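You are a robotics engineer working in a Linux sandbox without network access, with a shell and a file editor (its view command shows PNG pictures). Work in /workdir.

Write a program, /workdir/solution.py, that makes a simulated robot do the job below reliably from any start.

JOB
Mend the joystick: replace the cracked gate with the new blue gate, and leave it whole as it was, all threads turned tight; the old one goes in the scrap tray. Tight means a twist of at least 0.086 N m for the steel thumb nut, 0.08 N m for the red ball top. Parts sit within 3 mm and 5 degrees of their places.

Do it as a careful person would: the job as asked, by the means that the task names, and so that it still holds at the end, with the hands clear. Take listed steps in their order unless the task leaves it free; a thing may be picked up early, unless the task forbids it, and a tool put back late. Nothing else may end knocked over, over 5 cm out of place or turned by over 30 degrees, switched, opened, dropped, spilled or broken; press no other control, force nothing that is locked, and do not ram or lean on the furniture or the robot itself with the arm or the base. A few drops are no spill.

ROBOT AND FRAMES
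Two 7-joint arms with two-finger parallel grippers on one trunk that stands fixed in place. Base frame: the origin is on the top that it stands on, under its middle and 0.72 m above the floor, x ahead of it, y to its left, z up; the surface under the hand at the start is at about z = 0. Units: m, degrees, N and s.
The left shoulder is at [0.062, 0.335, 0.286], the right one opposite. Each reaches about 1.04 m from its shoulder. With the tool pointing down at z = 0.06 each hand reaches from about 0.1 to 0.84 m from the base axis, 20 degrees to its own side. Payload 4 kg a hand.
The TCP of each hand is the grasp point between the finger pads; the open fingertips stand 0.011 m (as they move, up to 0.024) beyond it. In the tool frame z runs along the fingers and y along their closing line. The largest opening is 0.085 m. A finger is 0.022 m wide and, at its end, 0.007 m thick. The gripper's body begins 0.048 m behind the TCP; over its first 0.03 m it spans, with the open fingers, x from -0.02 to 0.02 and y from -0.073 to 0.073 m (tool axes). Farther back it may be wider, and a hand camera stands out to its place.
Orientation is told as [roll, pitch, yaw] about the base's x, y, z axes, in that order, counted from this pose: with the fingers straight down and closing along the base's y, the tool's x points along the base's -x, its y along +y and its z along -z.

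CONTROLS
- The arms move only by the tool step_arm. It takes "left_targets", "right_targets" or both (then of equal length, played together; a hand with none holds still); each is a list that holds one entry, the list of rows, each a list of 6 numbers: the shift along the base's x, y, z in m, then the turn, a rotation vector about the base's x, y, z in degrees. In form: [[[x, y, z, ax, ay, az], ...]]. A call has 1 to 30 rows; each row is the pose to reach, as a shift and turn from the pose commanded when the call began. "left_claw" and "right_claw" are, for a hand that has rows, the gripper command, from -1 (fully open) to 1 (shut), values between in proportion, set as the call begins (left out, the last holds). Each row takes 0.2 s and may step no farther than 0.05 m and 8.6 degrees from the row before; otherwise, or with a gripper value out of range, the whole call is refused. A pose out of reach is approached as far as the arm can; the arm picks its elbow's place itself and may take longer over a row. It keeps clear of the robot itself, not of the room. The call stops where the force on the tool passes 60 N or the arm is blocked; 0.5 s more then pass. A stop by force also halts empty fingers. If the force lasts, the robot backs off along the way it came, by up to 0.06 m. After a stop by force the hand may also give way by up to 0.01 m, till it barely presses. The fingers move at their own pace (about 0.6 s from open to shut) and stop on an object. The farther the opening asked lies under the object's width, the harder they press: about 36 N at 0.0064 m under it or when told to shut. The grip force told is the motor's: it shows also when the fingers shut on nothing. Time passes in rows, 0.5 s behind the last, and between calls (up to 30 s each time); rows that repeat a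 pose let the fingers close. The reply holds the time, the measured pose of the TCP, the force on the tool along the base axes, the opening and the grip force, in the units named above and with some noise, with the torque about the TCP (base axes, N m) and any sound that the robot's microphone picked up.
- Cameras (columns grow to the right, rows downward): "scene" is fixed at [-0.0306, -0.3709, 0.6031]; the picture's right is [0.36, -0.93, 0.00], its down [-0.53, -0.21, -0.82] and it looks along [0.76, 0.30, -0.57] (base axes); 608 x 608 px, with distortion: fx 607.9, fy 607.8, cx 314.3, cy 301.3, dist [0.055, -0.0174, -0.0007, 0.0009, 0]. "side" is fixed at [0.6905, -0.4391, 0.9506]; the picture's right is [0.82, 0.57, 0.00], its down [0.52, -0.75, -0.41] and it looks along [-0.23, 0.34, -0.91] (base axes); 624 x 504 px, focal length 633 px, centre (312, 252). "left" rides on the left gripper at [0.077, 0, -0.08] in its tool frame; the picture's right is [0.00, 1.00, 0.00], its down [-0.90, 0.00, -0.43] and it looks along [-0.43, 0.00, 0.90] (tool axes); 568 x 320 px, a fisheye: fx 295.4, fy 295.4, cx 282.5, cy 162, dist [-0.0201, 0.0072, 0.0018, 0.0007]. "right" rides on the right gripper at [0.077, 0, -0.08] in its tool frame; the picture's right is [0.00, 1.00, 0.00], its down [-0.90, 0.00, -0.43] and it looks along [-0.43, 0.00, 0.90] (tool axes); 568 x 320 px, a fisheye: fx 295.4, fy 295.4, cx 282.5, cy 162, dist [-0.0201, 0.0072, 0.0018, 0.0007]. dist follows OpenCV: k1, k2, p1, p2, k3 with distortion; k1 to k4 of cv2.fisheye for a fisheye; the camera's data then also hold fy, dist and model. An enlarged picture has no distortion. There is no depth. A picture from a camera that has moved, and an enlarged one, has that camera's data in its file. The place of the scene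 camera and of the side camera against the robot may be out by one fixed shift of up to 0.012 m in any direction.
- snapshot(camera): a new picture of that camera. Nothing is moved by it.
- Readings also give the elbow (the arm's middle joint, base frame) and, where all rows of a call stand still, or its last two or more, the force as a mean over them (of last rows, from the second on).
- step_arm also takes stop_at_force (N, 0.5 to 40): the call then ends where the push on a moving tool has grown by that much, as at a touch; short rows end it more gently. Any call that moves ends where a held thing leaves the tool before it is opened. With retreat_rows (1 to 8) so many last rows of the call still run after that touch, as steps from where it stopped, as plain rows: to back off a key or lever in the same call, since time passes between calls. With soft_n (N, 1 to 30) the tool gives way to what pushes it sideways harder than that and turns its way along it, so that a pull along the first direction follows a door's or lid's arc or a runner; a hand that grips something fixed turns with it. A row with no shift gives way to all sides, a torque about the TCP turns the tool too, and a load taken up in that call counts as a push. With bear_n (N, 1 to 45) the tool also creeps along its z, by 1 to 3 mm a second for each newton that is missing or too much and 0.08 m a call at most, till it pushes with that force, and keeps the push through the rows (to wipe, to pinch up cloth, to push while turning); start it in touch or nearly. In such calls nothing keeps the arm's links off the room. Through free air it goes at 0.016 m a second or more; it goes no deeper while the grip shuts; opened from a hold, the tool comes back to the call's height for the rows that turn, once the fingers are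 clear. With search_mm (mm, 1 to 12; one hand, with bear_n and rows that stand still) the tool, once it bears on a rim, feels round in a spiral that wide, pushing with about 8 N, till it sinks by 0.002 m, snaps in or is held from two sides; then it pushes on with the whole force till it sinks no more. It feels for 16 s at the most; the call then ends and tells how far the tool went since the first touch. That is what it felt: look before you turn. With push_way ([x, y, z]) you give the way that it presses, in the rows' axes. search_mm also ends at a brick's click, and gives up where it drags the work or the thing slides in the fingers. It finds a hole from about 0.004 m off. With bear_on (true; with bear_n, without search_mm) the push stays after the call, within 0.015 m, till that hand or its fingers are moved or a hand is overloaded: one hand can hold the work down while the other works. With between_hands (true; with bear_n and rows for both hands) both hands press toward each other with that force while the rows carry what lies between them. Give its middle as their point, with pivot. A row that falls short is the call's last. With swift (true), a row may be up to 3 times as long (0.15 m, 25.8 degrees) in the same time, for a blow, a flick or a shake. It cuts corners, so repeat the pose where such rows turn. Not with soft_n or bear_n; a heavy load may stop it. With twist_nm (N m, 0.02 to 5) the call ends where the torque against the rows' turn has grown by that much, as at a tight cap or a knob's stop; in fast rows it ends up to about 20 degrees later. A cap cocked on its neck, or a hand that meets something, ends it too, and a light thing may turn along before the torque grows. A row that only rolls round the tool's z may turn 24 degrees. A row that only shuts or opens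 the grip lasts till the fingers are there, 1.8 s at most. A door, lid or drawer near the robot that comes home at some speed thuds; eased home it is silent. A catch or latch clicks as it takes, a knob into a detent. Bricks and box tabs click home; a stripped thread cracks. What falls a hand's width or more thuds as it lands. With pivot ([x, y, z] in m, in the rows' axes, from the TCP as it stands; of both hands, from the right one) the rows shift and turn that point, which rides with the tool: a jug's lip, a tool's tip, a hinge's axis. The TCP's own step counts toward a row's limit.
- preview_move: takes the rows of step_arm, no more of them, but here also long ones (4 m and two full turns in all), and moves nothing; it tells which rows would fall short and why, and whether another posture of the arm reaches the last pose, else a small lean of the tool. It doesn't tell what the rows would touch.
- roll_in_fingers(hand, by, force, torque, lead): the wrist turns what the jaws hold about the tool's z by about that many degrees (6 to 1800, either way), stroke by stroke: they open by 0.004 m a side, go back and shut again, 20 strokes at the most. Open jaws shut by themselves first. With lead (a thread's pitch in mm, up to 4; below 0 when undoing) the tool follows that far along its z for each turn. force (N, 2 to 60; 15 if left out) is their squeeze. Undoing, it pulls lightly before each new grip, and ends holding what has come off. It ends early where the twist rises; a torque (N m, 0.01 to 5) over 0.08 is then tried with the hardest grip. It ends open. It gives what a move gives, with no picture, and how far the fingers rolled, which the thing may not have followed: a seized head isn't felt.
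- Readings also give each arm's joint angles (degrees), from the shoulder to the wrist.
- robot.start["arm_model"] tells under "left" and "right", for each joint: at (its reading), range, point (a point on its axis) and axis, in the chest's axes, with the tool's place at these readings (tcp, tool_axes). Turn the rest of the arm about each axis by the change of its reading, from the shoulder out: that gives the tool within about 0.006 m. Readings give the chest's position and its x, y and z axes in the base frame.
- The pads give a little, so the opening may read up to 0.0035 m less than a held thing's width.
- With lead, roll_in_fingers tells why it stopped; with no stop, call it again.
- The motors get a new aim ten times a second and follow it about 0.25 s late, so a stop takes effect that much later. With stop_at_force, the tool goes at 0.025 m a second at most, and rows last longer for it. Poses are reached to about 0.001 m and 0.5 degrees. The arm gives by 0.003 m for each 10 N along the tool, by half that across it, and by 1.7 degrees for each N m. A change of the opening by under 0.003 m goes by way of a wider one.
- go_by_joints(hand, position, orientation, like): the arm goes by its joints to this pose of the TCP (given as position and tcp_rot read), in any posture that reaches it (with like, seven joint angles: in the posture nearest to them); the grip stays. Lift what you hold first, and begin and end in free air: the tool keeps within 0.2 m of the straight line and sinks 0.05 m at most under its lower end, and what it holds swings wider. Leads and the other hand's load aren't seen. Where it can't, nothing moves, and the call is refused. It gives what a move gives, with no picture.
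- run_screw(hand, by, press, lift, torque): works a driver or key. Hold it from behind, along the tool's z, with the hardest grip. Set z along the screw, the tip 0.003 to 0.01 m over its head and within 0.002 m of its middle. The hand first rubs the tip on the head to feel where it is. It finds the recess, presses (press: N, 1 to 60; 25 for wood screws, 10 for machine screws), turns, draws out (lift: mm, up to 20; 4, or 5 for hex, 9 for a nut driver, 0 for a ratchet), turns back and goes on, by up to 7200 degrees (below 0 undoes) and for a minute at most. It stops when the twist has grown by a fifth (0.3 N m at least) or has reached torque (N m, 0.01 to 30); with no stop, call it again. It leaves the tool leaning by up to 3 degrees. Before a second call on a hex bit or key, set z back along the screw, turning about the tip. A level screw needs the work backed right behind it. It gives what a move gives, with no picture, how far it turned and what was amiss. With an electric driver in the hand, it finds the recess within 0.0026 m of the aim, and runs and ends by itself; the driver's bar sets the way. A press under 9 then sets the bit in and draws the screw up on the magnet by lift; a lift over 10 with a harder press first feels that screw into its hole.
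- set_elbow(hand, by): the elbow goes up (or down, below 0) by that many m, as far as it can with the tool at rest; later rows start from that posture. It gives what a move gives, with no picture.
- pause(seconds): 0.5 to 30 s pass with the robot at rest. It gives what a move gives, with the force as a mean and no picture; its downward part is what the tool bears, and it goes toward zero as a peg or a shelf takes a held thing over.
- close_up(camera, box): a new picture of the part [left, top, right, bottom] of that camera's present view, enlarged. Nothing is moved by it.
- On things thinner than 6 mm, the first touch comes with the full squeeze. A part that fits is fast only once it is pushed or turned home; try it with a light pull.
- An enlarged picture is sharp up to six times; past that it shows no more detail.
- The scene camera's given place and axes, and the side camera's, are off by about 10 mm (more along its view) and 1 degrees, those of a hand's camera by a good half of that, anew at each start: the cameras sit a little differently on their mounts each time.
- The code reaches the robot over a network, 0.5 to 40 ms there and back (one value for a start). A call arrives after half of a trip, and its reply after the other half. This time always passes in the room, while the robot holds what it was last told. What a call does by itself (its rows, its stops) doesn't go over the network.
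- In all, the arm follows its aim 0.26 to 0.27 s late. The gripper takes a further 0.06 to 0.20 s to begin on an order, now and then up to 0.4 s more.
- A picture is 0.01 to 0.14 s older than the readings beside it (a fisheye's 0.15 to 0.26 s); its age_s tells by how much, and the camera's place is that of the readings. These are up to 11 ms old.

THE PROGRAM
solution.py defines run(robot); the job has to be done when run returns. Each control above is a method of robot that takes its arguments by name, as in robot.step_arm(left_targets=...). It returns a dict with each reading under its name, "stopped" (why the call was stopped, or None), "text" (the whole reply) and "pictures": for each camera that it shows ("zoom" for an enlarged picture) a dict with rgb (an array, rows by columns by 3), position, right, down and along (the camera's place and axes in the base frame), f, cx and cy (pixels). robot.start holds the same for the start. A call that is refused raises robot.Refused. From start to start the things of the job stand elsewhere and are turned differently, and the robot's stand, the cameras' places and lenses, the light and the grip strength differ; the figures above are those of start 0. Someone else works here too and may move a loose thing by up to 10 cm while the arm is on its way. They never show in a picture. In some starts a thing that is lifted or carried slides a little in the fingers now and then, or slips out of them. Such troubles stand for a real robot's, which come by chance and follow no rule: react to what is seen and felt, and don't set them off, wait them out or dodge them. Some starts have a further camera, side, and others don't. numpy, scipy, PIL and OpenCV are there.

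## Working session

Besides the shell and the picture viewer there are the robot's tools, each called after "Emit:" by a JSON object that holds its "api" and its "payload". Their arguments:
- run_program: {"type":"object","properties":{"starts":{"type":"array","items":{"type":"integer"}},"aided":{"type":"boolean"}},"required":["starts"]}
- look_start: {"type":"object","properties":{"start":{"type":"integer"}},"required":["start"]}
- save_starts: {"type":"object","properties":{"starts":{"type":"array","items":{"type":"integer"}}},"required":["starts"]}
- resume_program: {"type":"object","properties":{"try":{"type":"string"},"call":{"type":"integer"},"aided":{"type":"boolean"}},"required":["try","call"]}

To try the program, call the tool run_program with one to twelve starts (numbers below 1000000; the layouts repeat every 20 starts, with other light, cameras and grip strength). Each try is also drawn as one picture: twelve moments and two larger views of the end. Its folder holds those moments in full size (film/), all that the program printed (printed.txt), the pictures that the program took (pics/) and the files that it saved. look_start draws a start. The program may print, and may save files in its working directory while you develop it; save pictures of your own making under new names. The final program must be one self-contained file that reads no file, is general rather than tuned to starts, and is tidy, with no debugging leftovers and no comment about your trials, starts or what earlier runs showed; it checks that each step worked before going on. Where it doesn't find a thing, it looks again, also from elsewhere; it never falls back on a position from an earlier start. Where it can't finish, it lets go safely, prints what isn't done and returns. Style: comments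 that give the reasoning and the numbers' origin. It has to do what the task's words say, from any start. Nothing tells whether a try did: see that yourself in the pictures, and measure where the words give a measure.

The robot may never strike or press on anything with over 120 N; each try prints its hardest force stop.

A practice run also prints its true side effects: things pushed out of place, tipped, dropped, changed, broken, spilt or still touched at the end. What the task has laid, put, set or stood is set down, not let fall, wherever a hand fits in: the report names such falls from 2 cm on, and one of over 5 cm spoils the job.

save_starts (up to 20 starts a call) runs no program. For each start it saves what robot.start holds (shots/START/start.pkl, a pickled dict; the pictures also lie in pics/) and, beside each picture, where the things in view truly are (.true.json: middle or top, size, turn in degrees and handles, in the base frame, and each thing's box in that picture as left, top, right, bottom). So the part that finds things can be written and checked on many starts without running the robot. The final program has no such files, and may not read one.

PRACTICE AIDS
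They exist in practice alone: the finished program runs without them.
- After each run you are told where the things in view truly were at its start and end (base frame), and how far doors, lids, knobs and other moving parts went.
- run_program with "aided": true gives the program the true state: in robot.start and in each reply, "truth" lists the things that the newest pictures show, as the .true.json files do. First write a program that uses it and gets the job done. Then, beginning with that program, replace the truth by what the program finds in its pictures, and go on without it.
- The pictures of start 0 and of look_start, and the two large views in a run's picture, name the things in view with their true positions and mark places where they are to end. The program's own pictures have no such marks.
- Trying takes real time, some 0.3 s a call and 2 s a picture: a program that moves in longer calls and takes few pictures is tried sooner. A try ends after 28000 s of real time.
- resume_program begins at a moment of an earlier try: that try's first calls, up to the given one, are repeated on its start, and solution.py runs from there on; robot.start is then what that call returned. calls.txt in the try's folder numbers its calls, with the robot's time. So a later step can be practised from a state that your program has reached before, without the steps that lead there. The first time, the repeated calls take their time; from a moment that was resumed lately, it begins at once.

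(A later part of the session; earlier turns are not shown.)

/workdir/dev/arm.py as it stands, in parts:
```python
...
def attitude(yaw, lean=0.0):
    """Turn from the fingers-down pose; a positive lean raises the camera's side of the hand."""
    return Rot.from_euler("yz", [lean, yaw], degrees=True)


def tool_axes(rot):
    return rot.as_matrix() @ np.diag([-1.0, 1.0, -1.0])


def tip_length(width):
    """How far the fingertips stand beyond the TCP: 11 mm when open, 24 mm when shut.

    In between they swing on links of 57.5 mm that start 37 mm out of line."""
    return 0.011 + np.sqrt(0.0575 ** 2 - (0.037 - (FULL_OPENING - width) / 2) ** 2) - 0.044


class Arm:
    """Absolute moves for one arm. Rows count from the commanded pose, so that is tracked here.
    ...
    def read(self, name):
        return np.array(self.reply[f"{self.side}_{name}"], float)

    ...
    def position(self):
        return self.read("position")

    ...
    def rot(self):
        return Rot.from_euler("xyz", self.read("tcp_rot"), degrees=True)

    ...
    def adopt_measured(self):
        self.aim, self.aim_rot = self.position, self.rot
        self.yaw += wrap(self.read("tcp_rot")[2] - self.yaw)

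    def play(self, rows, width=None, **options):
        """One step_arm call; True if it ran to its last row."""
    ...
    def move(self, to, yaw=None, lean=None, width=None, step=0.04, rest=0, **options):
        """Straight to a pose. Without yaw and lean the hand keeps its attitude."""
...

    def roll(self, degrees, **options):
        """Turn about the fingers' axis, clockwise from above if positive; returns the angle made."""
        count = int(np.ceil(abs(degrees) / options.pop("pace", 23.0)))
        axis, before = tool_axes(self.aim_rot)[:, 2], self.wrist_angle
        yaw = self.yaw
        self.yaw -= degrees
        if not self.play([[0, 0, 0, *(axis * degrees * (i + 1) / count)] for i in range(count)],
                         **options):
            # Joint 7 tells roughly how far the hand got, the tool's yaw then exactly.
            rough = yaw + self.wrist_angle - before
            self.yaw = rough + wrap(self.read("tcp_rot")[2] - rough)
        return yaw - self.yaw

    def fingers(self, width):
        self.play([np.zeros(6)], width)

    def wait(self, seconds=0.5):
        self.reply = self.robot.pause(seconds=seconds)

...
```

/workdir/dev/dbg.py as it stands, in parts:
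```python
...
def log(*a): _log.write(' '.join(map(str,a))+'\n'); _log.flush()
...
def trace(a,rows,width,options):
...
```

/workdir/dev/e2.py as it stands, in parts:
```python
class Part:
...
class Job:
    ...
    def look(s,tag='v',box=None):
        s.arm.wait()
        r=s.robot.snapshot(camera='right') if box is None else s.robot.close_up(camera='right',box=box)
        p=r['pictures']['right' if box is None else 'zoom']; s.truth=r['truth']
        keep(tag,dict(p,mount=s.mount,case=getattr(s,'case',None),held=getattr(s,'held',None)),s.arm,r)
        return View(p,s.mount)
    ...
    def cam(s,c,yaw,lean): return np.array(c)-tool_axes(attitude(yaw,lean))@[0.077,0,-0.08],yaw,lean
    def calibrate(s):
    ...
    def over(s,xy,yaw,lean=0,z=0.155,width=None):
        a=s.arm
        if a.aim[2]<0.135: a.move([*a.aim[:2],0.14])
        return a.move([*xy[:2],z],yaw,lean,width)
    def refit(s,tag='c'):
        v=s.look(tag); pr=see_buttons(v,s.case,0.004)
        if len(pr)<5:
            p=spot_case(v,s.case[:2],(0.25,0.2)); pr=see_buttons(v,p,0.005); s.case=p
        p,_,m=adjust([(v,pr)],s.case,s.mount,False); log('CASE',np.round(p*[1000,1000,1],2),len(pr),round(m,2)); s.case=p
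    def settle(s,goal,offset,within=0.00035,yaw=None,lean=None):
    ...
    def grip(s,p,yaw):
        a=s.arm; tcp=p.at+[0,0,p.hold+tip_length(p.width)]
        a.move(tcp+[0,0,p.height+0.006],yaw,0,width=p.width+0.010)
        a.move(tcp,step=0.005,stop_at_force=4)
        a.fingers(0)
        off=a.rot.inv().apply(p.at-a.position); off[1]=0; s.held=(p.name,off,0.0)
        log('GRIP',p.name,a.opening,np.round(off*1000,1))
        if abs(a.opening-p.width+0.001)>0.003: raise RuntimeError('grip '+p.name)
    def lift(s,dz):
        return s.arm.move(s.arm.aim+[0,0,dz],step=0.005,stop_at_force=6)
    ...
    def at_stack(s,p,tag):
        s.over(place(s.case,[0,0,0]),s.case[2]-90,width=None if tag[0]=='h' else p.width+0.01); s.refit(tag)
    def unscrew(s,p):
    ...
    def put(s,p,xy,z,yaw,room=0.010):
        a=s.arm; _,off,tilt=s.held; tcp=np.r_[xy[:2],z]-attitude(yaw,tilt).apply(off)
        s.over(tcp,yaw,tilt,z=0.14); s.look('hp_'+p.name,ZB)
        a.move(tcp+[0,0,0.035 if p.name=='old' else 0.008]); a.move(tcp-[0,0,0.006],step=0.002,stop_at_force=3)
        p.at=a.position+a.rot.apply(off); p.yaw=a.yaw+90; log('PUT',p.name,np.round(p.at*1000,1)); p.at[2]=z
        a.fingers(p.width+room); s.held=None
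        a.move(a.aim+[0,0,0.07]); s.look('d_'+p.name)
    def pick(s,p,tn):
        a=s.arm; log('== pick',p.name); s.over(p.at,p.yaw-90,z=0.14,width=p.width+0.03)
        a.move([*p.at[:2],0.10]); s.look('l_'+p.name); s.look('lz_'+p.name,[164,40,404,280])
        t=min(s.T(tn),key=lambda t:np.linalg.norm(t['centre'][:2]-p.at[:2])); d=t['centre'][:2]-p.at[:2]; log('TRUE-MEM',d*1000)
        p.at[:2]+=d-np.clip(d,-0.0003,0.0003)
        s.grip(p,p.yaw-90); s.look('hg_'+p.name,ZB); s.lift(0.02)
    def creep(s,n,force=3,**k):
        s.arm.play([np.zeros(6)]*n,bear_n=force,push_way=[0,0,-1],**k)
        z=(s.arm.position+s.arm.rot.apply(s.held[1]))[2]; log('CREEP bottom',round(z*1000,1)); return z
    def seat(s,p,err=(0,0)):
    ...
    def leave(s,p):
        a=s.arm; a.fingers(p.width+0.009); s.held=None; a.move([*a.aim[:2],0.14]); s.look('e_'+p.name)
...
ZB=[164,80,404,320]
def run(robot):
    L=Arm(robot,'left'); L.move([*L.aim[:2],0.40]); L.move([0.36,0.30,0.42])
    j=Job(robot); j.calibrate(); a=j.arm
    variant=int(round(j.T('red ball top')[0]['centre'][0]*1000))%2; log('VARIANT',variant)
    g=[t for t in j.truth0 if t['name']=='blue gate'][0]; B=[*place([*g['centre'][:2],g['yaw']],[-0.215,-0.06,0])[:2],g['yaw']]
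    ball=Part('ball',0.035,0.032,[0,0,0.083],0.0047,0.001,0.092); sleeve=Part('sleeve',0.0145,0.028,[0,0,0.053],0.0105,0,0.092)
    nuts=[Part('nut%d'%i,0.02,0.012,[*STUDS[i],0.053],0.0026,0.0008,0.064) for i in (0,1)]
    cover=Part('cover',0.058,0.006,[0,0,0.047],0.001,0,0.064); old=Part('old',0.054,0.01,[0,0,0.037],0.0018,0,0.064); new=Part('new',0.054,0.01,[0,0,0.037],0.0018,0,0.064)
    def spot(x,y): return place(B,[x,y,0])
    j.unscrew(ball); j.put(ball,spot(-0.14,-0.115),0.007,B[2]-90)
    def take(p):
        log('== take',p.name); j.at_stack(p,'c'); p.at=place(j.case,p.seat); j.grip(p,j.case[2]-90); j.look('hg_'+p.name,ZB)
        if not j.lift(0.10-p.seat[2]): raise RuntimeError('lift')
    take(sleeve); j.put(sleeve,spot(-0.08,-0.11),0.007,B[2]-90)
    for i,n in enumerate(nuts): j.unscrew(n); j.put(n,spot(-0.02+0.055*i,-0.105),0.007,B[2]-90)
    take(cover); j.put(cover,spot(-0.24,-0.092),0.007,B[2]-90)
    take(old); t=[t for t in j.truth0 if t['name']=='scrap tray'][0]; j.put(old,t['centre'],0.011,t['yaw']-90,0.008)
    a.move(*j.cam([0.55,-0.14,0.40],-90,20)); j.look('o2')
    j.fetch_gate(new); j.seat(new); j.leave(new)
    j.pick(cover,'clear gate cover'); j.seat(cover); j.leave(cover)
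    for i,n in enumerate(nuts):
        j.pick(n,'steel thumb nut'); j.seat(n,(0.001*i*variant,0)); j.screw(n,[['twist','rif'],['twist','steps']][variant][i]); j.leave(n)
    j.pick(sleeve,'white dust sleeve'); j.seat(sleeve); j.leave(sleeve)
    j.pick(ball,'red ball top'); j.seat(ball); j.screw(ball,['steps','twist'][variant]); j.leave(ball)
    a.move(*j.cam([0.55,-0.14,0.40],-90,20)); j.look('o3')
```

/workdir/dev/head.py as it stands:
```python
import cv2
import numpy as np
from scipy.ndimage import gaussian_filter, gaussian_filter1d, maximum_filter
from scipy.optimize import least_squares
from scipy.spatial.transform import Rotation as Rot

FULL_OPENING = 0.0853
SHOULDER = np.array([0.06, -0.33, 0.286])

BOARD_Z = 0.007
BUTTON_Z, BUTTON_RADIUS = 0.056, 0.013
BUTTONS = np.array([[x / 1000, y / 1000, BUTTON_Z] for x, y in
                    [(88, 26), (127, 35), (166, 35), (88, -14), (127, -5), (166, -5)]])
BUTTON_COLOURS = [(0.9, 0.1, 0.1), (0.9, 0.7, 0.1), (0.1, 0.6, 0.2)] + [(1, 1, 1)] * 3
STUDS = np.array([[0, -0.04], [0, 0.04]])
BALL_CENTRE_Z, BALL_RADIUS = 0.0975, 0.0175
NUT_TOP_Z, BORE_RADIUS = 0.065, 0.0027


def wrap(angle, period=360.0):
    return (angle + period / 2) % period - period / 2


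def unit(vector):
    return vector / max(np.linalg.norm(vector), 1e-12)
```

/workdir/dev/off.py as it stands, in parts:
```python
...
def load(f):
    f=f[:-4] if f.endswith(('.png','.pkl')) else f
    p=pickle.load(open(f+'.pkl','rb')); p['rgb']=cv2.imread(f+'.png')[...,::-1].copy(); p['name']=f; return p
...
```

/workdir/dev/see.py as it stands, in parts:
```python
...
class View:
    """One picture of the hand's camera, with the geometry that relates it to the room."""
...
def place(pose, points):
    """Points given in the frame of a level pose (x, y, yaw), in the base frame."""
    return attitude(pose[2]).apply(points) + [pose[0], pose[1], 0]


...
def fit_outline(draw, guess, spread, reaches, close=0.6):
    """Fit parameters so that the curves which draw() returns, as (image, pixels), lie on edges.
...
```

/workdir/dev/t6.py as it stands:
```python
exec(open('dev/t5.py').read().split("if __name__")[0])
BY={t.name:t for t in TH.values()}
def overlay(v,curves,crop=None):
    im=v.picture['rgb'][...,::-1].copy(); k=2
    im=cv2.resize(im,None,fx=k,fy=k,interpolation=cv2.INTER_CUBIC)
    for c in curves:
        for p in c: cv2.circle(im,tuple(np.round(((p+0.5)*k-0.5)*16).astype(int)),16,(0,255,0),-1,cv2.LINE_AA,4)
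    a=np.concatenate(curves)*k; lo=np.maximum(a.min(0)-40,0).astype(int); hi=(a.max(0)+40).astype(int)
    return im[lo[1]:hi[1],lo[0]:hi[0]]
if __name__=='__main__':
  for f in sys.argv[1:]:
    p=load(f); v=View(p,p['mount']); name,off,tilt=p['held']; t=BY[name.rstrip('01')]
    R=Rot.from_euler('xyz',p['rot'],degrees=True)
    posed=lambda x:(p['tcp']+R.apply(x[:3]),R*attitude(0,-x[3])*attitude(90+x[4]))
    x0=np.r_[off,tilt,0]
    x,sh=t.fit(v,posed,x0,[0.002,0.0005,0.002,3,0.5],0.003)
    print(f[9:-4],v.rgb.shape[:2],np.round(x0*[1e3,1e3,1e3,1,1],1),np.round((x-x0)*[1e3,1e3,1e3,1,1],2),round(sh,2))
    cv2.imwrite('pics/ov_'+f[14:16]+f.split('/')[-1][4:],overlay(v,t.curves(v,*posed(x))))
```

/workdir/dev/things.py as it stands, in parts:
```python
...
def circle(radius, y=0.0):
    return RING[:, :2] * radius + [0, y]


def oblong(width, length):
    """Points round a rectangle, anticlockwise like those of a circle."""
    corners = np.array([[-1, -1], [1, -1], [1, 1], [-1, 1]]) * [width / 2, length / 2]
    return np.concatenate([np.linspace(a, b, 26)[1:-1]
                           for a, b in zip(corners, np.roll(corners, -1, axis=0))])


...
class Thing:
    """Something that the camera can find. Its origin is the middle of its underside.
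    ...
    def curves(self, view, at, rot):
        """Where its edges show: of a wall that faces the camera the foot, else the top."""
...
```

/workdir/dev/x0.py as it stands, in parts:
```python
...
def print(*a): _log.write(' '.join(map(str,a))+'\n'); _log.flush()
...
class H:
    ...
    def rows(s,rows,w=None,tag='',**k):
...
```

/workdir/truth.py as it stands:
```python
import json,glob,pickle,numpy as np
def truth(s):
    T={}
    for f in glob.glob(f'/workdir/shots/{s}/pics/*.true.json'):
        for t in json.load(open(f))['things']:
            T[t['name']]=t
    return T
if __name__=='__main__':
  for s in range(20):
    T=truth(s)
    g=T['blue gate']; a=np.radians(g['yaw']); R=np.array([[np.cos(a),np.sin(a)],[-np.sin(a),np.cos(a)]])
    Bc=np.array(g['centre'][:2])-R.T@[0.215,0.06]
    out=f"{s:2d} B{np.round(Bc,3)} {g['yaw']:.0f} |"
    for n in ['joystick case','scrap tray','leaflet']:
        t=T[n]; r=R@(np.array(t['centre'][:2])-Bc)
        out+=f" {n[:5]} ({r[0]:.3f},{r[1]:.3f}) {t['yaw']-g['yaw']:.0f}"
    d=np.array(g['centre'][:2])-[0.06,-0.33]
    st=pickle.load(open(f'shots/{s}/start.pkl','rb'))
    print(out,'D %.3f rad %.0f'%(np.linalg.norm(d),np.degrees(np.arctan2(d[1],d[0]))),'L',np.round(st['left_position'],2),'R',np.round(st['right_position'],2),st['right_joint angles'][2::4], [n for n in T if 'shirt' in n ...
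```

View /workdir/pics/m1.png

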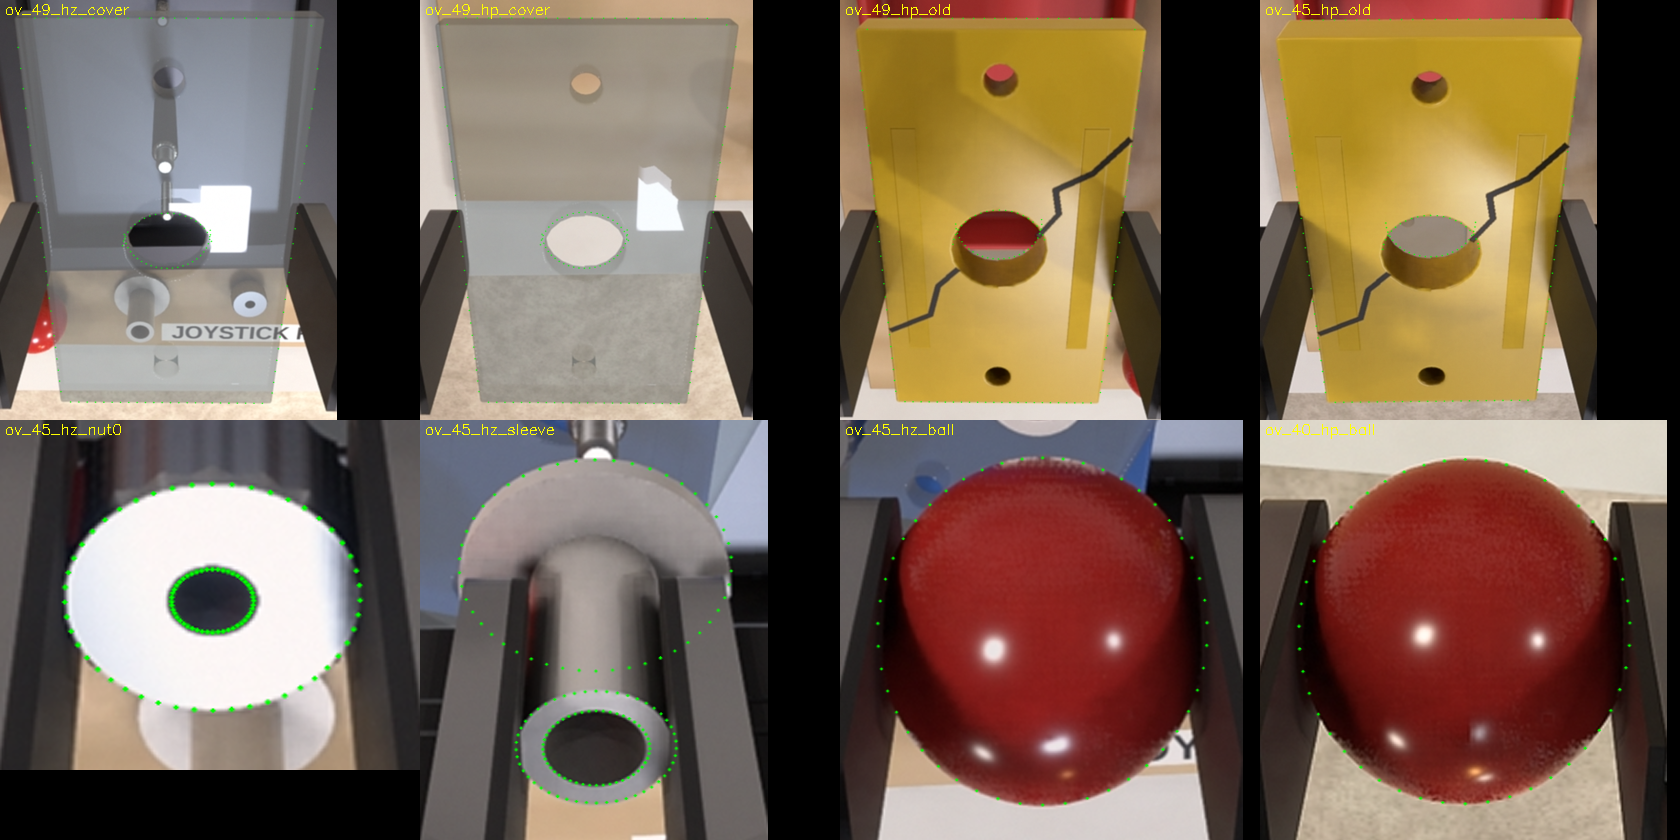

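```bash
cd /workdir && grep -n "GRIP\|PUT\|CREEP\|TRUE-MEM" runs/012_start49/log.txt; sed -n '/== take cover/,/== fetch/p' runs/012_start49/log.txt | cut -c1-200 | head -60
cat > dev/t7.py <<'EOF'
exec(open('dev/t6.py').read().split("if __name__")[0])
# free-dimension fits on pictures whose pose is known from the grip (z) 
def run(f,make,x0,spread):
    p=load(f); v=View(p,p['mount']); name,off,tilt=p['held']; R=Rot.from_euler('xyz',p['rot'],degrees=True)
    def draw(x):
        t=make(x[2:]); at=p['tcp']+R.apply(off+[x[0],x[1],0])
        im=v.rgb if t.tint is None else t.tint(v.rgb)
        return [(im*(e[3] if t.tint else 1),c) for e,c in zip(t.edges,t.curves(v,at,R*attitude(90)))]
    x,sh=fit_outline(draw,[0,0,*x0],[0.002,0.001,*spread],[14,10,6,4,3,2],close=1.5)
    print(f[9:-4],np.round(x*1000,2),round(sh,2))
for f in glob.glob('runs/012_start*/p*_hg_nut*.png'):
    run(f,lambda d:Thing('nut',(0.02,0.02,0.012),[(circle(d[0]),0.012,0.012,1),(circle(d[1]),0.012,0.012,-1)]),[0.0093,0.0027],[0.001,0.001])
for f in glob.glob('runs/012_start*/p*_h[gp]_sleeve.png'):
    run(f,lambda d:Thing('s',(0.02,0.02,0.012),[(circle(d[0]),0.028,0.028,1),(circle(d[1]),0.028,0.028,-1),(circle(d[2]),0,0.002,1)]),[0.0078,0.0052,0.016],[0.001,0.001,0.001])
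for f in glob.glob('runs/012_start4[058]/p*_h[p]_old.png'):
    run(f,lambda d:Thing('s',(0.02,0.02,0.012),[(oblong(d[0],d[1]),0,0.01,1),(circle(d[2]),0,0.01,-1)],yellowness),[0.054,0.1,0.0105],[0.001,0.001,0.001])
for f in glob.glob('runs/012_start4[058]/p*_h[p]_cover.png'):
    run(f,lambda d:Thing('s',(0.02,0.02,0.012),[(oblong(d[0],d[1]),0,0.006,1),(circle(d[2]),0,0.006,-1)]),[0.058,0.106,0.0105],[0.001,0.001,0.001])
EOF
python3 dev/t7.py
```

```text
40:GRIP ball 0.0349 [ -0.2   0.  -28.5]
104:PUT ball [ 509.2 -311.3    6.2]
118:GRIP sleeve 0.0154 [  0.4   0.  -34.3]
131:PUT sleeve [ 568.3 -307.     6.9]
145:GRIP nut0 0.0199 [  0.3   0.  -25.5]
219:PUT nut0 [ 629.1 -303.7    6.1]
234:GRIP nut1 0.0193 [  0.2   0.  -27.5]
303:PUT nut1 [ 682.7 -304.1    6.4]
315:GRIP cover 0.0579 [ -0.    0.  -20.4]
328:PUT cover [ 409.9 -286.     9.5]
340:GRIP old 0.054 [ -1.8   0.  -22.4]
353:PUT old [ 427.8 -157.4   13.7]
425:CREEP bottom 72.8
427:CREEP bottom 72.8
429:CREEP bottom 48.0
439:TRUE-MEM [ 0.06412134 -1.01535306]
443:GRIP cover 0.058 [ -0.1   0.  -21.4]
465:CREEP bottom 54.1
468:CREEP bottom 36.9
478:TRUE-MEM [-0.09413762 -0.34166753]
489:GRIP nut0 0.019 [ -1.2   0.  -24.4]
512:CREEP bottom 57.5
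== take cover
  t=451.0 1x[0.0, 0.0, 36.1]   -> [684.7, -303.6, 140.5] [0.2, 0.2, -91.0] F=[0.4, -0.2, -0.1] Tz=0.05 o=30.0 g=0.1 j7=66.7 
  t=452.6 5x[-100.8, 134.4, 15.0]/1 w68.0  -> [581.8, -168.5, 153.7] [0.3, 0.0, -91.0] F=[-1.0, 0.7, 0.2] Tz=0.02 o=67.8 g=0.0 j7=46.2 
  pic p021_c
CASE [ 5.8303e+02 -1.6925e+02 -4.5000e-01] 6 0.1
  t=454.6 2x[-0.4, 0.1, -75.5]/0 w68.0  -> [583.3, -167.4, 79.9] [-0.1, 0.1, -90.5] F=[0.8, 0.1, 1.1] Tz=0.02 o=67.8 g=0.1 j7=43.7 
  t=455.8 3x[0.0, 0.0, -12.0]  {'stop_at_force': 4} -> [583.2, -169.3, 67.3] [-0.1, 0.1, -90.5] F=[0.2, 0.7, 0.1] Tz=-0.04 o=67.8 g=0.1 j7=43.2 
  t=457.4 1x[0.0, 0.0, 0.0] w0.0  -> [583.2, -169.3, 67.4] [-0.1, 0.1, -90.5] F=[-0.14, -0.24, 0.32] Tz=-0.04 o=57.9 g=40.0 j7=43.2 
GRIP cover 0.0579 [ -0.    0.  -20.4]
  pic p022_hg_cover
  t=461.2 11x[0.0, 0.0, 53.0]  {'stop_at_force': 6} -> [583.1, -168.6, 121.4] [-0.1, 0.1, -90.5] F=[0.0, 0.1, -0.3] Tz=-0.01 o=57.9 g=39.9 j7=45.7 
        true clear gate cover1 [0.583, -0.169, 0.102] 0.0 0
  t=462.0 1x[0.0, 0.0, 19.5]   -> [583.4, -168.4, 139.7] [-0.1, 0.2, -90.5] F=[1.0, 1.1, -0.8] Tz=0.0 o=57.9 g=39.5 j7=46.6 
        true clear gate cover1 [0.583, -0.169, 0.12] -1.0 0
  t=464.5 6x[-173.6, -116.8, 0.0]/1   -> [410.8, -285.4, 140.7] [0.2, 0.0, -91.0] F=[0.5, 0.2, -0.6] Tz=0.02 o=57.9 g=40.0 j7=48.4 
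        true clear gate cover1 [0.411, -0.286, 0.121] -1.0 0
  pic p023_hp_cover
  t=466.7 3x[0.0, 0.0, -104.6]   -> [408.8, -285.9, 35.1] [0.2, 0.1, -91.0] F=[-0.1, -0.4, -0.8] Tz=0.02 o=57.9 g=39.8 j7=34.4 
        true clear gate cover1 [0.409, -0.286, 0.015] -1.0 0
  t=468.3 7x[0.0, 0.0, -14.0]  {'stop_at_force': 3} -> [409.9, -286.0, 29.9] [0.1, 0.0, -91.0] F=[0.0, 0.0, 0.7] Tz=0.04 o=57.9 g=39.8 j7=32.7 stopped in row 5 FORCE
        true clear gate cover1 [0.41, -0.286, 0.01] -1.0 0
PUT cover [ 409.9 -286.     9.5]
  t=469.7 1x[0.0, 0.0, 0.0] w68.0  -> [409.9, -286.0, 29.8] [0.1, 0.0, -91.0] F=[-0.18, 0.14, -0.09] Tz=-0.02 o=67.9 g=0.1 j7=32.7 
  t=470.7 2x[0.0, 0.0, 70.0]   -> [408.9, -285.5, 98.8] [0.3, 0.0, -91.0] F=[0.3, 1.0, 0.5] Tz=0.02 o=67.9 g=0.1 j7=42.6 
  pic p024_d_cover
== take old
  t=472.8 2x[0.0, 0.0, 40.1]   -> [409.8, -285.9, 139.3] [0.2, 0.1, -91.0] F=[-0.2, 0.0, 0.1] Tz=0.02 o=67.9 g=0.0 j7=48.3 
  t=475.4 6x[173.6, 116.8, 15.0]/1 w64.0  -> [584.2, -169.6, 154.6] [-0.1, 0.1, -90.5] F=[0.8, -0.2, -0.1] Tz=0.01 o=63.8 g=0.1 j7=47.2 
  pic p025_c
CASE [ 5.8318e+02 -1.6958e+02 -4.2000e-01] 6 0.14
  t=477.4 2x[0.1, -0.3, -79.8]/0 w64.0  -> [582.9, -170.5, 76.7] [-0.1, 0.1, -90.5] F=[-0.5, -0.8, 0.1] Tz=-0.05 o=63.8 g=0.1 j7=43.5 
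  t=478.7 4x[0.0, 0.0, -16.0]  {'stop_at_force': 4} -> [582.6, -171.3, 59.0] [-0.1, 0.1, -90.5] F=[0.3, 0.6, 0.7] Tz=0.0 o=63.8 g=0.0 j7=42.9 
  t=480.4 1x[0.0, 0.0, 0.0] w0.0  -> [582.6, -171.4, 59.4] [-0.1, 0.1, -90.5] F=[0.2, 0.15, 0.3] Tz=0.01 o=54.0 g=39.9 j7=42.9 
GRIP old 0.054 [ -1.8   0.  -22.4]
  pic p026_hg_old
  t=484.6 13x[0.0, 0.0, 63.0]  {'stop_at_force': 6} -> [583.6, -171.1, 121.8] [-0.1, 0.1, -90.5] F=[-0.2, 0.7, -1.5] Tz=-0.03 o=54.0 g=39.8 j7=45.9 
        true cracked gate1 [0.584, -0.169, 0.102] 0.0 0
  t=485.5 1x[0.0, 0.0, 17.8]   -> [584.2, -169.3, 139.0] [-0.1, 0.1, -90.5] F=[0.2, -0.4, -1.1] Tz=0.02 o=54.0 g=39.7 j7=46.6 
        true cracked gate1 [0.584, -0.168, 0.119] 0.0 0
  t=487.6 4x[-156.2, 10.8, 0.0]/1   -> [426.6, -157.3, 139.0] [0.1, 0.1, -91.0] F=[0.0, -0.2, 0.4] Tz=0.05 o=54.0 g=39.8 j7=31.7 
        true cracked gate1 [0.427, -0.156, 0.119] -1.0 0
  pic p027_hp_old
  t=490.5 2x[0.0, 0.0, -71.6]   -> [428.0, -160.0, 67.9] [0.1, 0.1, -91.0] F=[0.0, 0.2, -0.6] Tz=0.0 o=54.0 g=39.0 j7=25.7 
        true cracked gate1 [0.428, -0.158, 0.048] -1.0 0
  t=494.6 21x[0.0, 0.0, -41.0]  {'stop_at_force': 3} -> [427.8, -159.3, 36.1] [0.0, 0.2, -91.0] F=[0.0, 0.1, 0.2] Tz=0.03 o=54.0 g=39.1 j7=21.8 stopped in row 18 FORCE
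        true cracked gate1 [0.428, -0.158, 0.016] -1.0 0
PUT old [ 427.8 -157.4   13.7]
  t=495.8 1x[0.0, 0.0, 0.0] w62.0  -> [427.8, -159.3, 36.1] [0.0, 0.2, -91.0] F=[0.04, -0.03, -0.28] Tz=0.02 o=61.8 g=0.2 j7=21.8 
        true scrap tray1 [0.428, -0.157, 0.02] -1.0 0
  t=496.9 2x[0.0, 0.0, 70.0]   -> [427.6, -159.1, 106.3] [0.1, 0.2, -91.0] F=[1.0, 0.4, -0.5] Tz=-0.03 o=61.8 g=0.1 j7=28.9 
  pic p028_d_old
  t=500.5 6x[123.0, -26.2, 192.4]/20   -> [550.5, -186.9, 296.5] [-0.1, 20.2, -90.1] F=[0.1, -0.6, 0.0] Tz=-0.01 o=61.8 g=0.0 j7=59.8 
  pic p029_o2
== fetchTraceback (most recent call last):
  File "/workdir/dev/t7.py", line 1, in <module>
    exec(open('dev/t6.py').read().split("if __name__")[0])
    ~~~~^^^^^^^^^^^^^^^^^^^^^^^^^^^^^^^^^^^^^^^^^^^^^^^^^^
  File "<string>", line 1
    exec(open('dev/t5.py').read().split("
                                        ^
SyntaxError: unterminated string literal (detected at line 1)
```

```bash
cd /workdir && sed -i '1s/.*/exec(open("dev\/t6.py").read().rsplit("if __name__",1)[0])/' dev/t7.py && python3 dev/t7.py
```

```text
start48/p049_hg_nut0 [-0.88  0.36  9.19  2.83] 0.99
start40/p049_hg_nut0 [ 0.35 -0.11  9.22  2.87] 1.0
start49/p049_hg_nut0 [ 0.27 -0.11  9.26  2.83] 0.98
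start45/p057_hg_nut1 [0.67 0.07 9.27 2.85] 1.0
start45/p049_hg_nut0 [-0.15  0.17  9.28  2.85] 0.99
start48/p012_hg_sleeve [-0.52 -0.78  6.32  6.29 13.98] 0.44
start48/p013_hp_sleeve [ 0.45  0.39  4.95  4.95 16.22] 0.85
start40/p012_hg_sleeve [-0.18 -0.1   5.01  5.01 14.74] 0.56
start40/p013_hp_sleeve [-0.4  -0.07  4.95  4.95 15.79] 0.85
start49/p012_hg_sleeve [-0.44 -0.28  6.99  6.9  15.23] 0.61
start49/p013_hp_sleeve [ 0.11 -1.42  6.14  6.14 15.83] 0.35
start45/p012_hg_sleeve [ 0.22 -1.67  6.25  6.25 14.48] 0.45
start45/p013_hp_sleeve [ 0.68  0.13  7.48  4.94 15.96] 0.78
start45/p065_hg_sleeve [-0.04 -0.13  7.51  7.51 14.85] 0.65
start48/p027_hp_old [  0.64   0.09  53.26 100.31  10.68] 0.72
start40/p027_hp_old [  0.26   0.19  53.49 100.38  10.8 ] 0.78
start45/p027_hp_old [ 0.43 -0.12 53.6  99.66 10.56] 0.82
start48/p023_hp_cover [  0.44   0.1   57.24 106.06   9.67] 0.85
start40/p023_hp_cover [  0.16  -0.04  57.69 106.21   9.7 ] 0.91
start45/p023_hp_cover [  0.94  -0.08  57.78 106.32   9.74] 0.9
```

```bash
cd /workdir && python3 - <<'EOF'
s=open('dev/arm.py').read()
old=s[s.index('    def roll('):s.index('    def fingers(')]
new='''    def roll(self, degrees, pace=23.0, **options):
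        """Turn about the fingers' axis, clockwise from above if positive; returns the angle made."""
        begin, count = self.yaw, int(np.ceil(abs(degrees) / pace))
        for part in np.array_split(np.full(count, degrees / count), np.ceil(count / 30)):
            axis, yaw, wrist = tool_axes(self.aim_rot)[:, 2], self.yaw, self.wrist_angle
            self.yaw -= part.sum()
            if not self.play([[0, 0, 0, *(axis * angle)] for angle in part.cumsum()], **options):
                # Joint 7 tells roughly how far the hand got, the tool's yaw then exactly.
                rough = yaw + self.wrist_angle - wrist
                self.yaw = rough + wrap(self.read("tcp_rot")[2] - rough)
                break
        return begin - self.yaw

'''
open('dev/arm.py','w').write(s.replace(old,new))
e=open('dev/e2.py').read()
e=e[:e.index('def run(robot)')]+'''
def tq(j,n=6):
    t=[]
    for i in range(n): j.arm.wait(); t.append(j.arm.read('ft_torque')[2])
    log('TQ yaw %.1f z %.1f'%(j.arm.yaw+wrap(j.arm.read('tcp_rot')[2]-j.arm.yaw),j.arm.position[2]*1000),'%.3f'%np.mean(t),'F',j.arm.force); return np.mean(t)
def gate_test(j,variant):
    a=j.arm; g=[t for t in j.truth0 if t['name']=='blue gate'][0]
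    a.move([*a.aim[:2],0.2]); a.move(*j.cam([g['centre'][0]-0.06,g['centre'][1]-0.04,0.22],-130,35),width=0.0853); j.look('b'); g=j.T('blue gate')[0]
    def tcp(c,az,lean,w,z): return np.r_[c[:2],z]-tool_axes(attitude(az-180,lean))@[-0.011,0,tip_length(w)]
    def need(c,az,lo):
        for lean in range(lo,60):
            if np.linalg.norm(tcp(c,az,lean,0.085,0.02)-tool_axes(attitude(az-180,lean))[:,2]*0.3095-SHOULDER)<0.726: return lean
    az=g['yaw']+52; c=np.array(g['centre']); c[:2]-=0.003*np.array([np.cos(np.radians(az)),np.sin(np.radians(az))]); lean=need(c,az,30); log('LEAN',lean)
    a.move(tcp(c,az,lean,0.085,0.06),az-180,lean); a.move(tcp(c,az,lean,0.085,0.035)); a.move(tcp(c,az,lean,0.085,0.020),step=0.003,stop_at_force=4)
    a.move(tcp(c,az,lean,0.077,0.020),width=0.077,rest=1)
    for k in (1,2,3):
        cc=np.array(g['centre'])+[0.0027*k,0,0]; z=az-15*k; cc[:2]-=0.003*np.array([np.cos(np.radians(z)),np.sin(np.radians(z))])
        a.move(tcp(cc,z,lean,0.077,0.020),z-180,lean,step=0.0008)
    a.fingers(0.0853); a.move(a.aim+[0,0,0.06]); g=j.T('blue gate')[0]
    a.move(*j.cam([g['centre'][0]-0.06,g['centre'][1]-0.04,0.22],-130,35)); j.look('b3'); g=j.T('blue gate')[0]
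    az=g['yaw']+90; c=np.array(g['centre']); lean=need(c,az,25); log('LEAN',lean,az)
    a.move(tcp(c,az,lean,0.066,0.06),az-180,lean,width=0.066); j.look('b4'); a.move(tcp(c,az,lean,0.066,0.032)); a.move(tcp(c,az,lean,0.054,0.0168),step=0.003,stop_at_force=4); a.fingers(0)
    off=a.rot.inv().apply(np.r_[c[:2],0.015]-a.position); off[1]=0; j.held=('new',off,lean); home=a.aim.copy()
    j.look('hg_new',[134,20,434,320]); j.lift(0.03); j.look('hl_new',[134,20,434,320])
    a.move(home+[0,0,0.005]); a.move(home-[0,0,0.004],step=0.002,stop_at_force=3); a.fingers(0.066); a.move(a.aim+[0,0,0.06]); j.held=None
    a.move([0.7,a.aim[1],0.2],-90,0)
def thread_test(j,p,variant):
    a=j.arm; log('== thread',p.name); j.at_stack(p,'c'); p.at=place(j.case,p.seat); a.move([*p.at[:2],0.155]); a.roll(a.yaw+170); j.grip(p,a.yaw); tq(j)
    for i in range(4): a.roll(-2,pace=2); tq(j,4)
    a.roll(-100); tq(j)
    def regrip(): a.fingers(p.width+0.009); a.fingers(0)
    if variant==0:
        for pace,tw in ((3,0.07),(3,0.12),(8,0.07),(23,0.07)):
            m=a.roll(180,pace=pace,twist_nm=tw); log('MADE',pace,tw,m); tq(j,8); a.roll(-100); regrip()
    else:
        for t in (0.12,):
            a.reply=j.robot.roll_in_fingers(hand='right',by=400,lead=p.pitch*1000,torque=t); trace(a,None,None,'RIF'); log(a.reply['text']); a.adopt_measured()
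            a.yaw=a.read('tcp_rot')[2]; a.yaw=a.yaw-360*round((a.yaw-(a.wrist_angle-165))/360)
            a.roll(a.yaw+170); a.fingers(0); tq(j)
            for i in range(6): a.roll(-2,pace=2); tq(j,4)
            a.roll(-90)
    m=a.roll(180,pace=3,twist_nm=0.05); log('MADE',m); tq(j)
    for i in range(16 if p.name=='nut1' or variant==1 else 6):
        a.roll(4 if i<8 else 10,pace=2)
        if abs(tq(j,4))>(0.25 if p.name!='nut1' else 1): break
    j.leave(p)
def capture_test(j,p):
    a=j.arm; log('== capture',p.name); j.pick(p,{'ball':'red ball top','sleeve':'white dust sleeve'}.get(p.name,'steel thumb nut')); _,off,tilt=j.held; yaw=j.case[2]-90
    j.over(place(j.case,[0,0,0.125]),yaw,0)
    for e in ((0,0),(0.8,0),(-1.3,0),(0,1.3),(0,-2)):
        j.over(place(j.case,[0,0,0.125]),yaw,0); j.refit('h_'+p.name); goal=place(j.case,p.seat+[e[0]/1000,e[1]/1000,0])
        a.move(np.r_[goal[:2],0.11]-attitude(yaw,tilt).apply(off),yaw,tilt); j.settle(np.r_[goal[:2],p.entry+0.004],off); log('ERR',e)
        z=j.creep(10 if p.pitch else 30)
        if z>p.seat[2]+6.5*p.pitch+0.0015:
            k=np.arange(1,31); r=0.0022*np.minimum(k/24,1); rows=np.c_[r*np.cos(k*0.7),r*np.sin(k*0.7),np.zeros((30,4))]; rows[-2:]=0
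            a.play(rows,bear_n=3,push_way=[0,0,-1]); log('SPIRAL',(a.position+a.rot.apply(off))[2]*1000)
        j.lift(0.10-a.position[2]-off[2])
def run(robot):
    L=Arm(robot,'left'); L.move([*L.aim[:2],0.40]); L.move([0.36,0.30,0.42])
    j=Job(robot); j.calibrate(); a=j.arm
    variant=int(round(j.T('red ball top')[0]['centre'][0]*1000))%2; log('VARIANT',variant)
    g=[t for t in j.truth0 if t['name']=='blue gate'][0]; B=[*place([*g['centre'][:2],g['yaw']],[-0.215,-0.06,0])[:2],g['yaw']]
    ball=Part('ball',0.035,0.032,[0,0,0.083],0.0047,0.001,0.092); sleeve=Part('sleeve',0.0145,0.028,[0,0,0.053],0.0105,0,0.092)
    nuts=[Part('nut%d'%i,0.02,0.012,[*STUDS[i],0.053],0.0026,0.0008,0.064) for i in (0,1)]
    def spot(x,y): return place(B,[x,y,0])
    j.yaw_ends=lambda:(-325,-5)
    try: gate_test(j,variant)
    except Exception as e: log('EXC',repr(e))
    thread_test(j,ball,variant)
    j.unscrew(ball); j.put(ball,spot(-0.26,-0.11),0.007,B[2]-90)
    j.at_stack(sleeve,'c'); sleeve.at=place(j.case,sleeve.seat); j.grip(sleeve,j.case[2]-90); j.lift(0.05); j.put(sleeve,spot(-0.20,-0.115),0.007,B[2]-90)
    thread_test(j,nuts[0],variant); thread_test(j,nuts[1],1-variant)
    j.unscrew(nuts[0]); j.put(nuts[0],spot(-0.23,-0.065),0.007,B[2]-90)
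    for p,xy in ((nuts[0],(-0.23,-0.065)),(sleeve,(-0.20,-0.115)),(ball,(-0.26,-0.11))):
        capture_test(j,p); j.put(p,spot(*xy),0.007,B[2]-90)
'''
open('dev/e3.py','w').write(e)
EOF
cat dev/head.py dev/dbg.py dev/arm.py dev/see.py dev/e3.py > solution.py; python3 -c "import ast;ast.parse(open('solution.py').read())"
python3 - <<'EOF'
import sys; sys.path.insert(0,'/workdir')
from truth import truth
for s in range(20):
    T=truth(s); print(s,int(round(T['red ball top']['centre'][0]*1000))%2,T['blue gate']['centre'],T['blue gate']['yaw'],T['joystick case']['centre'],T['joystick case']['yaw'])
EOF
```

```text
0 1 [0.864, -0.127, 0.02] 5.0 [0.663, -0.158, 0.05] 1.0
1 1 [0.833, -0.11, 0.02] 6.0 [0.643, -0.163, 0.05] 13.0
2 1 [0.911, -0.137, 0.02] 1.0 [0.677, -0.193, 0.05] -2.0
3 1 [0.846, -0.145, 0.02] 0.0 [0.629, -0.241, 0.05] 5.0
4 0 [0.867, -0.145, 0.02] -1.0 [0.653, -0.193, 0.05] -4.0
5 0 [0.873, -0.131, 0.02] 1.0 [0.656, -0.156, 0.05] -2.0
6 0 [0.882, -0.139, 0.02] 0.0 [0.654, -0.157, 0.05] 2.0
7 0 [0.837, -0.124, 0.02] 3.0 [0.64, -0.224, 0.05] -8.0
8 0 [0.839, -0.143, 0.02] -1.0 [0.616, -0.15, 0.05] 0.0
9 1 [0.867, -0.142, 0.02] -1.0 [0.651, -0.169, 0.05] -1.0
10 0 [0.86, -0.061, 0.02] 12.0 [0.687, -0.192, 0.05] 21.0
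11 1 [0.881, -0.122, 0.02] 3.0 [0.683, -0.179, 0.05] 7.0
12 0 [0.847, -0.063, 0.02] 10.0 [0.66, -0.167, 0.05] 28.0
13 0 [0.855, -0.122, 0.02] 2.0 [0.634, -0.185, 0.05] 4.0
14 1 [0.845, -0.107, 0.02] 4.0 [0.667, -0.212, 0.05] 0.0
15 0 [0.849, -0.102, 0.02] 5.0 [0.666, -0.191, 0.05] 11.0
16 0 [0.891, -0.111, 0.02] 6.0 [0.669, -0.197, 0.05] 8.0
17 1 [0.866, -0.118, 0.02] 4.0 [0.681, -0.201, 0.05] 16.0
18 0 [0.843, -0.146, 0.02] 2.0 [0.64, -0.243, 0.05] -8.0
19 1 [0.845, -0.12, 0.02] 3.0 [0.636, -0.171, 0.05] 7.0
```

Emit:
{"api": "run_program", "payload": {"starts": [62,66,72,77], "aided": true}}

```text
start 62: the program crashed; ended at 1229 s after 895 calls; force stops 0; side effects: as ball is still touched; picture: runs/013_start62/film.png
truly, at the start (base frame, m): joystick case middle [0.677, -0.193, 0.05], turned -2.0 degrees; blue gate middle [0.911, -0.137, 0.02], turned 1.0 degrees; clear gate cover middle [0.609, -0.191, 0.05], turned -2.0 degrees; white dust sleeve middle [0.609, -0.191, 0.067], turned -2.0 degrees; steel thumb nut middle [0.608, -0.231, 0.059], turned -2.0 degrees; steel thumb nut middle [0.611, -0.151, 0.059], turned -2.0 degrees; red ball top middle [0.609, -0.191, 0.099], turned -2.0 degrees; cracked gate middle [0.609, -0.191, 0.042], turned -2.0 degrees; scrap top [0.471, -0.164, 0.011], turned 1.0 degrees; scrap tray middle [0.471, -0.164, 0.02], turned 1.0 degrees; leaflet middle [0.691, 0.152, 0.133], turned 15.0 degrees; orange t-shirt middle [0.231, 0.008, 0.028]; joystick repair board middle [0.697, -0.2, 0.008], turned 1.0 degrees
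truly, at the end (base frame, m): joystick case middle [0.656, -0.193, 0.07], turned -3.0 degrees; blue gate middle [0.918, -0.138, 0.02], turned -42.0 degrees; clear gate cover middle [0.59, -0.19, 0.082], turned -3.0 degrees; white dust sleeve middle [0.499, -0.319, 0.021], turned 1.0 degrees; steel thumb nut middle [0.468, -0.27, 0.013], turned -18.0 degrees; steel thumb nut middle [0.593, -0.15, 0.091], turned -45.0 degrees; red ball top middle [0.599, -0.19, 0.137], turned -17.0 degrees; cracked gate middle [0.588, -0.19, 0.074], turned -3.0 degrees; scrap top [0.471, -0.164, 0.011], turned 1.0 degrees; joystick repair board middle [0.697, -0.2, 0.008], turned 1.0 degrees; scrap tray middle [0.471, -0.164, 0.02], turned 1.0 degrees; leaflet middle [0.691, 0.152, 0.133], turned 15.0 degrees; orange t-shirt middle [0.231, 0.008, 0.028]
88, in _run_code
  File "solution.py", line 615, in run
    capture_test(j,p); j.put(p,spot(*xy),0.007,B[2]-90)
    ~~~~~~~~~~~~^^^^^
  File "solution.py", line 591, in capture_test
    j.over(place(j.case,[0,0,0.125]),yaw,0); j.refit('h_'+p.name); goal=place(j.case,p.seat+[e[0]/1000,e[1]/1000,0])
                                             ~~~~~~~^^^^^^^^^^^^^
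  File "solution.py", line 412, in refit
    p,_,m=adjust([(v,pr)],s.case,s.mount,False); log('CASE',np.round(p*[1000,1000,1],2),len(pr),round(m,2)); s.case=p
          ~~~~~~^^^^^^^^^^^^^^^^^^^^^^^^^^^^^^^
  File "solution.py", line 374, in adjust
    x = least_squares(misses, guess, loss="soft_l1", f_scale=0.2, x_scale=scale).x
        ~~~~~~~~~~~~~^^^^^^^^^^^^^^^^^^^^^^^^^^^^^^^^^^^^^^^^^^^^^^^^^^^^^^^^^^^
    return func(*args, **kwargs)
    vector_fun = VectorFunction(
        fun_wrapped,
    ...<6 lines>...
        workers=workers
    )
    self._update_fun()
    ~~~~~~~~~~~~~~~~^^
    self.f = self.fun_wrapped(xp_copy(self.x))
             ~~~~~~~~~~~~~~~~^^^^^^^^^^^^^^^^^
    return np.atleast_1d(self.fun(x))
                         ~~~~~~~~^^^
    return self.f(x, *self.args, **self.kwargs)
           ~~~~~~^^^^^^^^^^^^^^^^^^^^^^^^^^^^^^
  File "solution.py", line 368, in misses
    points, pixels = map(np.array, zip(*pairs))
    ^^^^^^^^^^^^^^
ValueError: not enough values to unpack (expected 2, got 0)

start 66: the program ran to its end; ended at 1268 s after 905 calls; force stops 0; side effects: none; picture: runs/013_start66/film.png
truly, at the start (base frame, m): joystick case middle [0.654, -0.157, 0.05], turned 2.0 degrees; blue gate middle [0.882, -0.139, 0.02], turned 0.0 degrees; clear gate cover middle [0.586, -0.16, 0.05], turned 2.0 degrees; white dust sleeve middle [0.586, -0.16, 0.067], turned 2.0 degrees; steel thumb nut middle [0.588, -0.2, 0.059], turned 2.0 degrees; steel thumb nut middle [0.585, -0.12, 0.059], turned 2.0 degrees; red ball top middle [0.586, -0.16, 0.099], turned 2.0 degrees; cracked gate middle [0.586, -0.16, 0.042], turned 2.0 degrees; scrap top [0.442, -0.162, 0.011], turned 0.0 degrees; leaflet middle [0.644,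 0.178, 0.133], turned 10.0 degrees; scrap tray middle [0.442, -0.162, 0.02], turned 0.0 degrees; orange t-shirt middle [0.231, 0.008, 0.028]; joystick repair board middle [0.667, -0.201, 0.008], turned 0.0 degrees
truly, at the end (base frame, m): joystick case middle [0.647, -0.159, 0.05], turned 2.0 degrees; blue gate middle [0.886, -0.141, 0.02], turned -43.0 degrees; clear gate cover middle [0.579, -0.161, 0.05], turned 2.0 degrees; white dust sleeve middle [0.468, -0.314, 0.021], turned 0.0 degrees; steel thumb nut middle [0.437, -0.263, 0.013], turned -18.0 degrees; steel thumb nut middle [0.578, -0.121, 0.059], turned -36.0 degrees; red ball top middle [0.407, -0.31, 0.023], turned -7.0 degrees; cracked gate middle [0.579, -0.161, 0.042], turned 2.0 degrees; scrap top [0.442, -0.162, 0.011], turned 0.0 degrees; scrap tray middle [0.442, -0.162, 0.02], turned 0.0 degrees; joystick repair board middle [0.667, -0.201, 0.008], turned 0.0 degrees; orange t-shirt middle [0.231, 0.008, 0.028]

start 72: the program ran to its end; ended at 1233 s after 884 calls; force stops 0; side effects: none; picture: runs/013_start72/film.png
truly, at the start (base frame, m): joystick case middle [0.66, -0.167, 0.05], turned 28.0 degrees; blue gate middle [0.847, -0.063, 0.02], turned 10.0 degrees; clear gate cover middle [0.6, -0.199, 0.05], turned 28.0 degrees; white dust sleeve middle [0.6, -0.199, 0.067], turned 28.0 degrees; steel thumb nut middle [0.619, -0.234, 0.059], turned 28.0 degrees; steel thumb nut middle [0.582, -0.163, 0.059], turned 28.0 degrees; red ball top middle [0.6, -0.199, 0.099], turned 28.0 degrees; cracked gate middle [0.6, -0.199, 0.042], turned 28.0 degrees; scrap top [0.417, -0.159, 0.011], turned 10.0 degrees; leaflet middle [0.656, 0.185, 0.133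], turned 0.0 degrees; scrap tray middle [0.417, -0.159, 0.02], turned 10.0 degrees; joystick repair board middle [0.646, -0.159, 0.008], turned 10.0 degrees; orange t-shirt middle [0.181, 0.008, 0.028]
truly, at the end (base frame, m): joystick case middle [0.635, -0.184, 0.05], turned 26.0 degrees; blue gate middle [0.852, -0.064, 0.02], turned -31.0 degrees; clear gate cover middle [0.574, -0.214, 0.05], turned 26.0 degrees; white dust sleeve middle [0.469, -0.306, 0.021], turned 10.0 degrees; steel thumb nut middle [0.431, -0.264, 0.013], turned 28.0 degrees; steel thumb nut middle [0.557, -0.178, 0.059], turned -11.0 degrees; red ball top middle [0.408, -0.313, 0.023], turned 29.0 degrees; cracked gate middle [0.574, -0.214, 0.042], turned 26.0 degrees; scrap top [0.417, -0.158, 0.011], turned 10.0 degrees; scrap tray middle [0.417, -0.158, 0.02], turned 10.0 degrees; joystick repair board middle [0.645, -0.159, 0.008], turned 10.0 degrees; orange t-shirt middle [0.181, 0.008, 0.028]

start 77: the program ran to its end; ended at 1338 s after 956 calls; force stops 0; side effects: none; picture: runs/013_start77/film.png
truly, at the start (base frame, m): joystick case middle [0.681, -0.201, 0.05], turned 16.0 degrees; blue gate middle [0.866, -0.118, 0.02], turned 4.0 degrees; clear gate cover middle [0.615, -0.219, 0.05], turned 16.0 degrees; white dust sleeve middle [0.615, -0.219, 0.067], turned 16.0 degrees; steel thumb nut middle [0.626, -0.258, 0.059], turned 16.0 degrees; steel thumb nut middle [0.605, -0.181, 0.059], turned 16.0 degrees; red ball top middle [0.615, -0.219, 0.099], turned 16.0 degrees; cracked gate middle [0.615, -0.219, 0.042], turned 16.0 degrees; scrap top [0.429, -0.166, 0.011], turned 4.0 degrees; leaflet middle [0.579, 0.161, 0.133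], turned -13.0 degrees; scrap tray middle [0.429, -0.166, 0.02], turned 4.0 degrees; joystick repair board middle [0.656, -0.192, 0.008], turned 4.0 degrees; orange t-shirt middle [0.181, 0.008, 0.028]
truly, at the end (base frame, m): joystick case middle [0.663, -0.206, 0.05], turned 16.0 degrees; blue gate middle [0.867, -0.12, 0.02], turned -42.0 degrees; clear gate cover middle [0.598, -0.225, 0.05], turned 16.0 degrees; white dust sleeve middle [0.464, -0.321, 0.021], turned 4.0 degrees; steel thumb nut middle [0.431, -0.274, 0.013], turned -14.0 degrees; steel thumb nut middle [0.587, -0.186, 0.059], turned -22.0 degrees; red ball top middle [0.404, -0.321, 0.023], turned 18.0 degrees; cracked gate middle [0.598, -0.225, 0.042], turned 16.0 degrees; scrap top [0.428, -0.166, 0.011], turned 4.0 degrees; scrap tray middle [0.428, -0.166, 0.02], turned 4.0 degrees; joystick repair board middle [0.655, -0.192, 0.008], turned 4.0 degrees; orange t-shirt middle [0.181, 0.008, 0.028]; leaflet middle [0.579, 0.161, 0.133], turned -13.0 degrees
```

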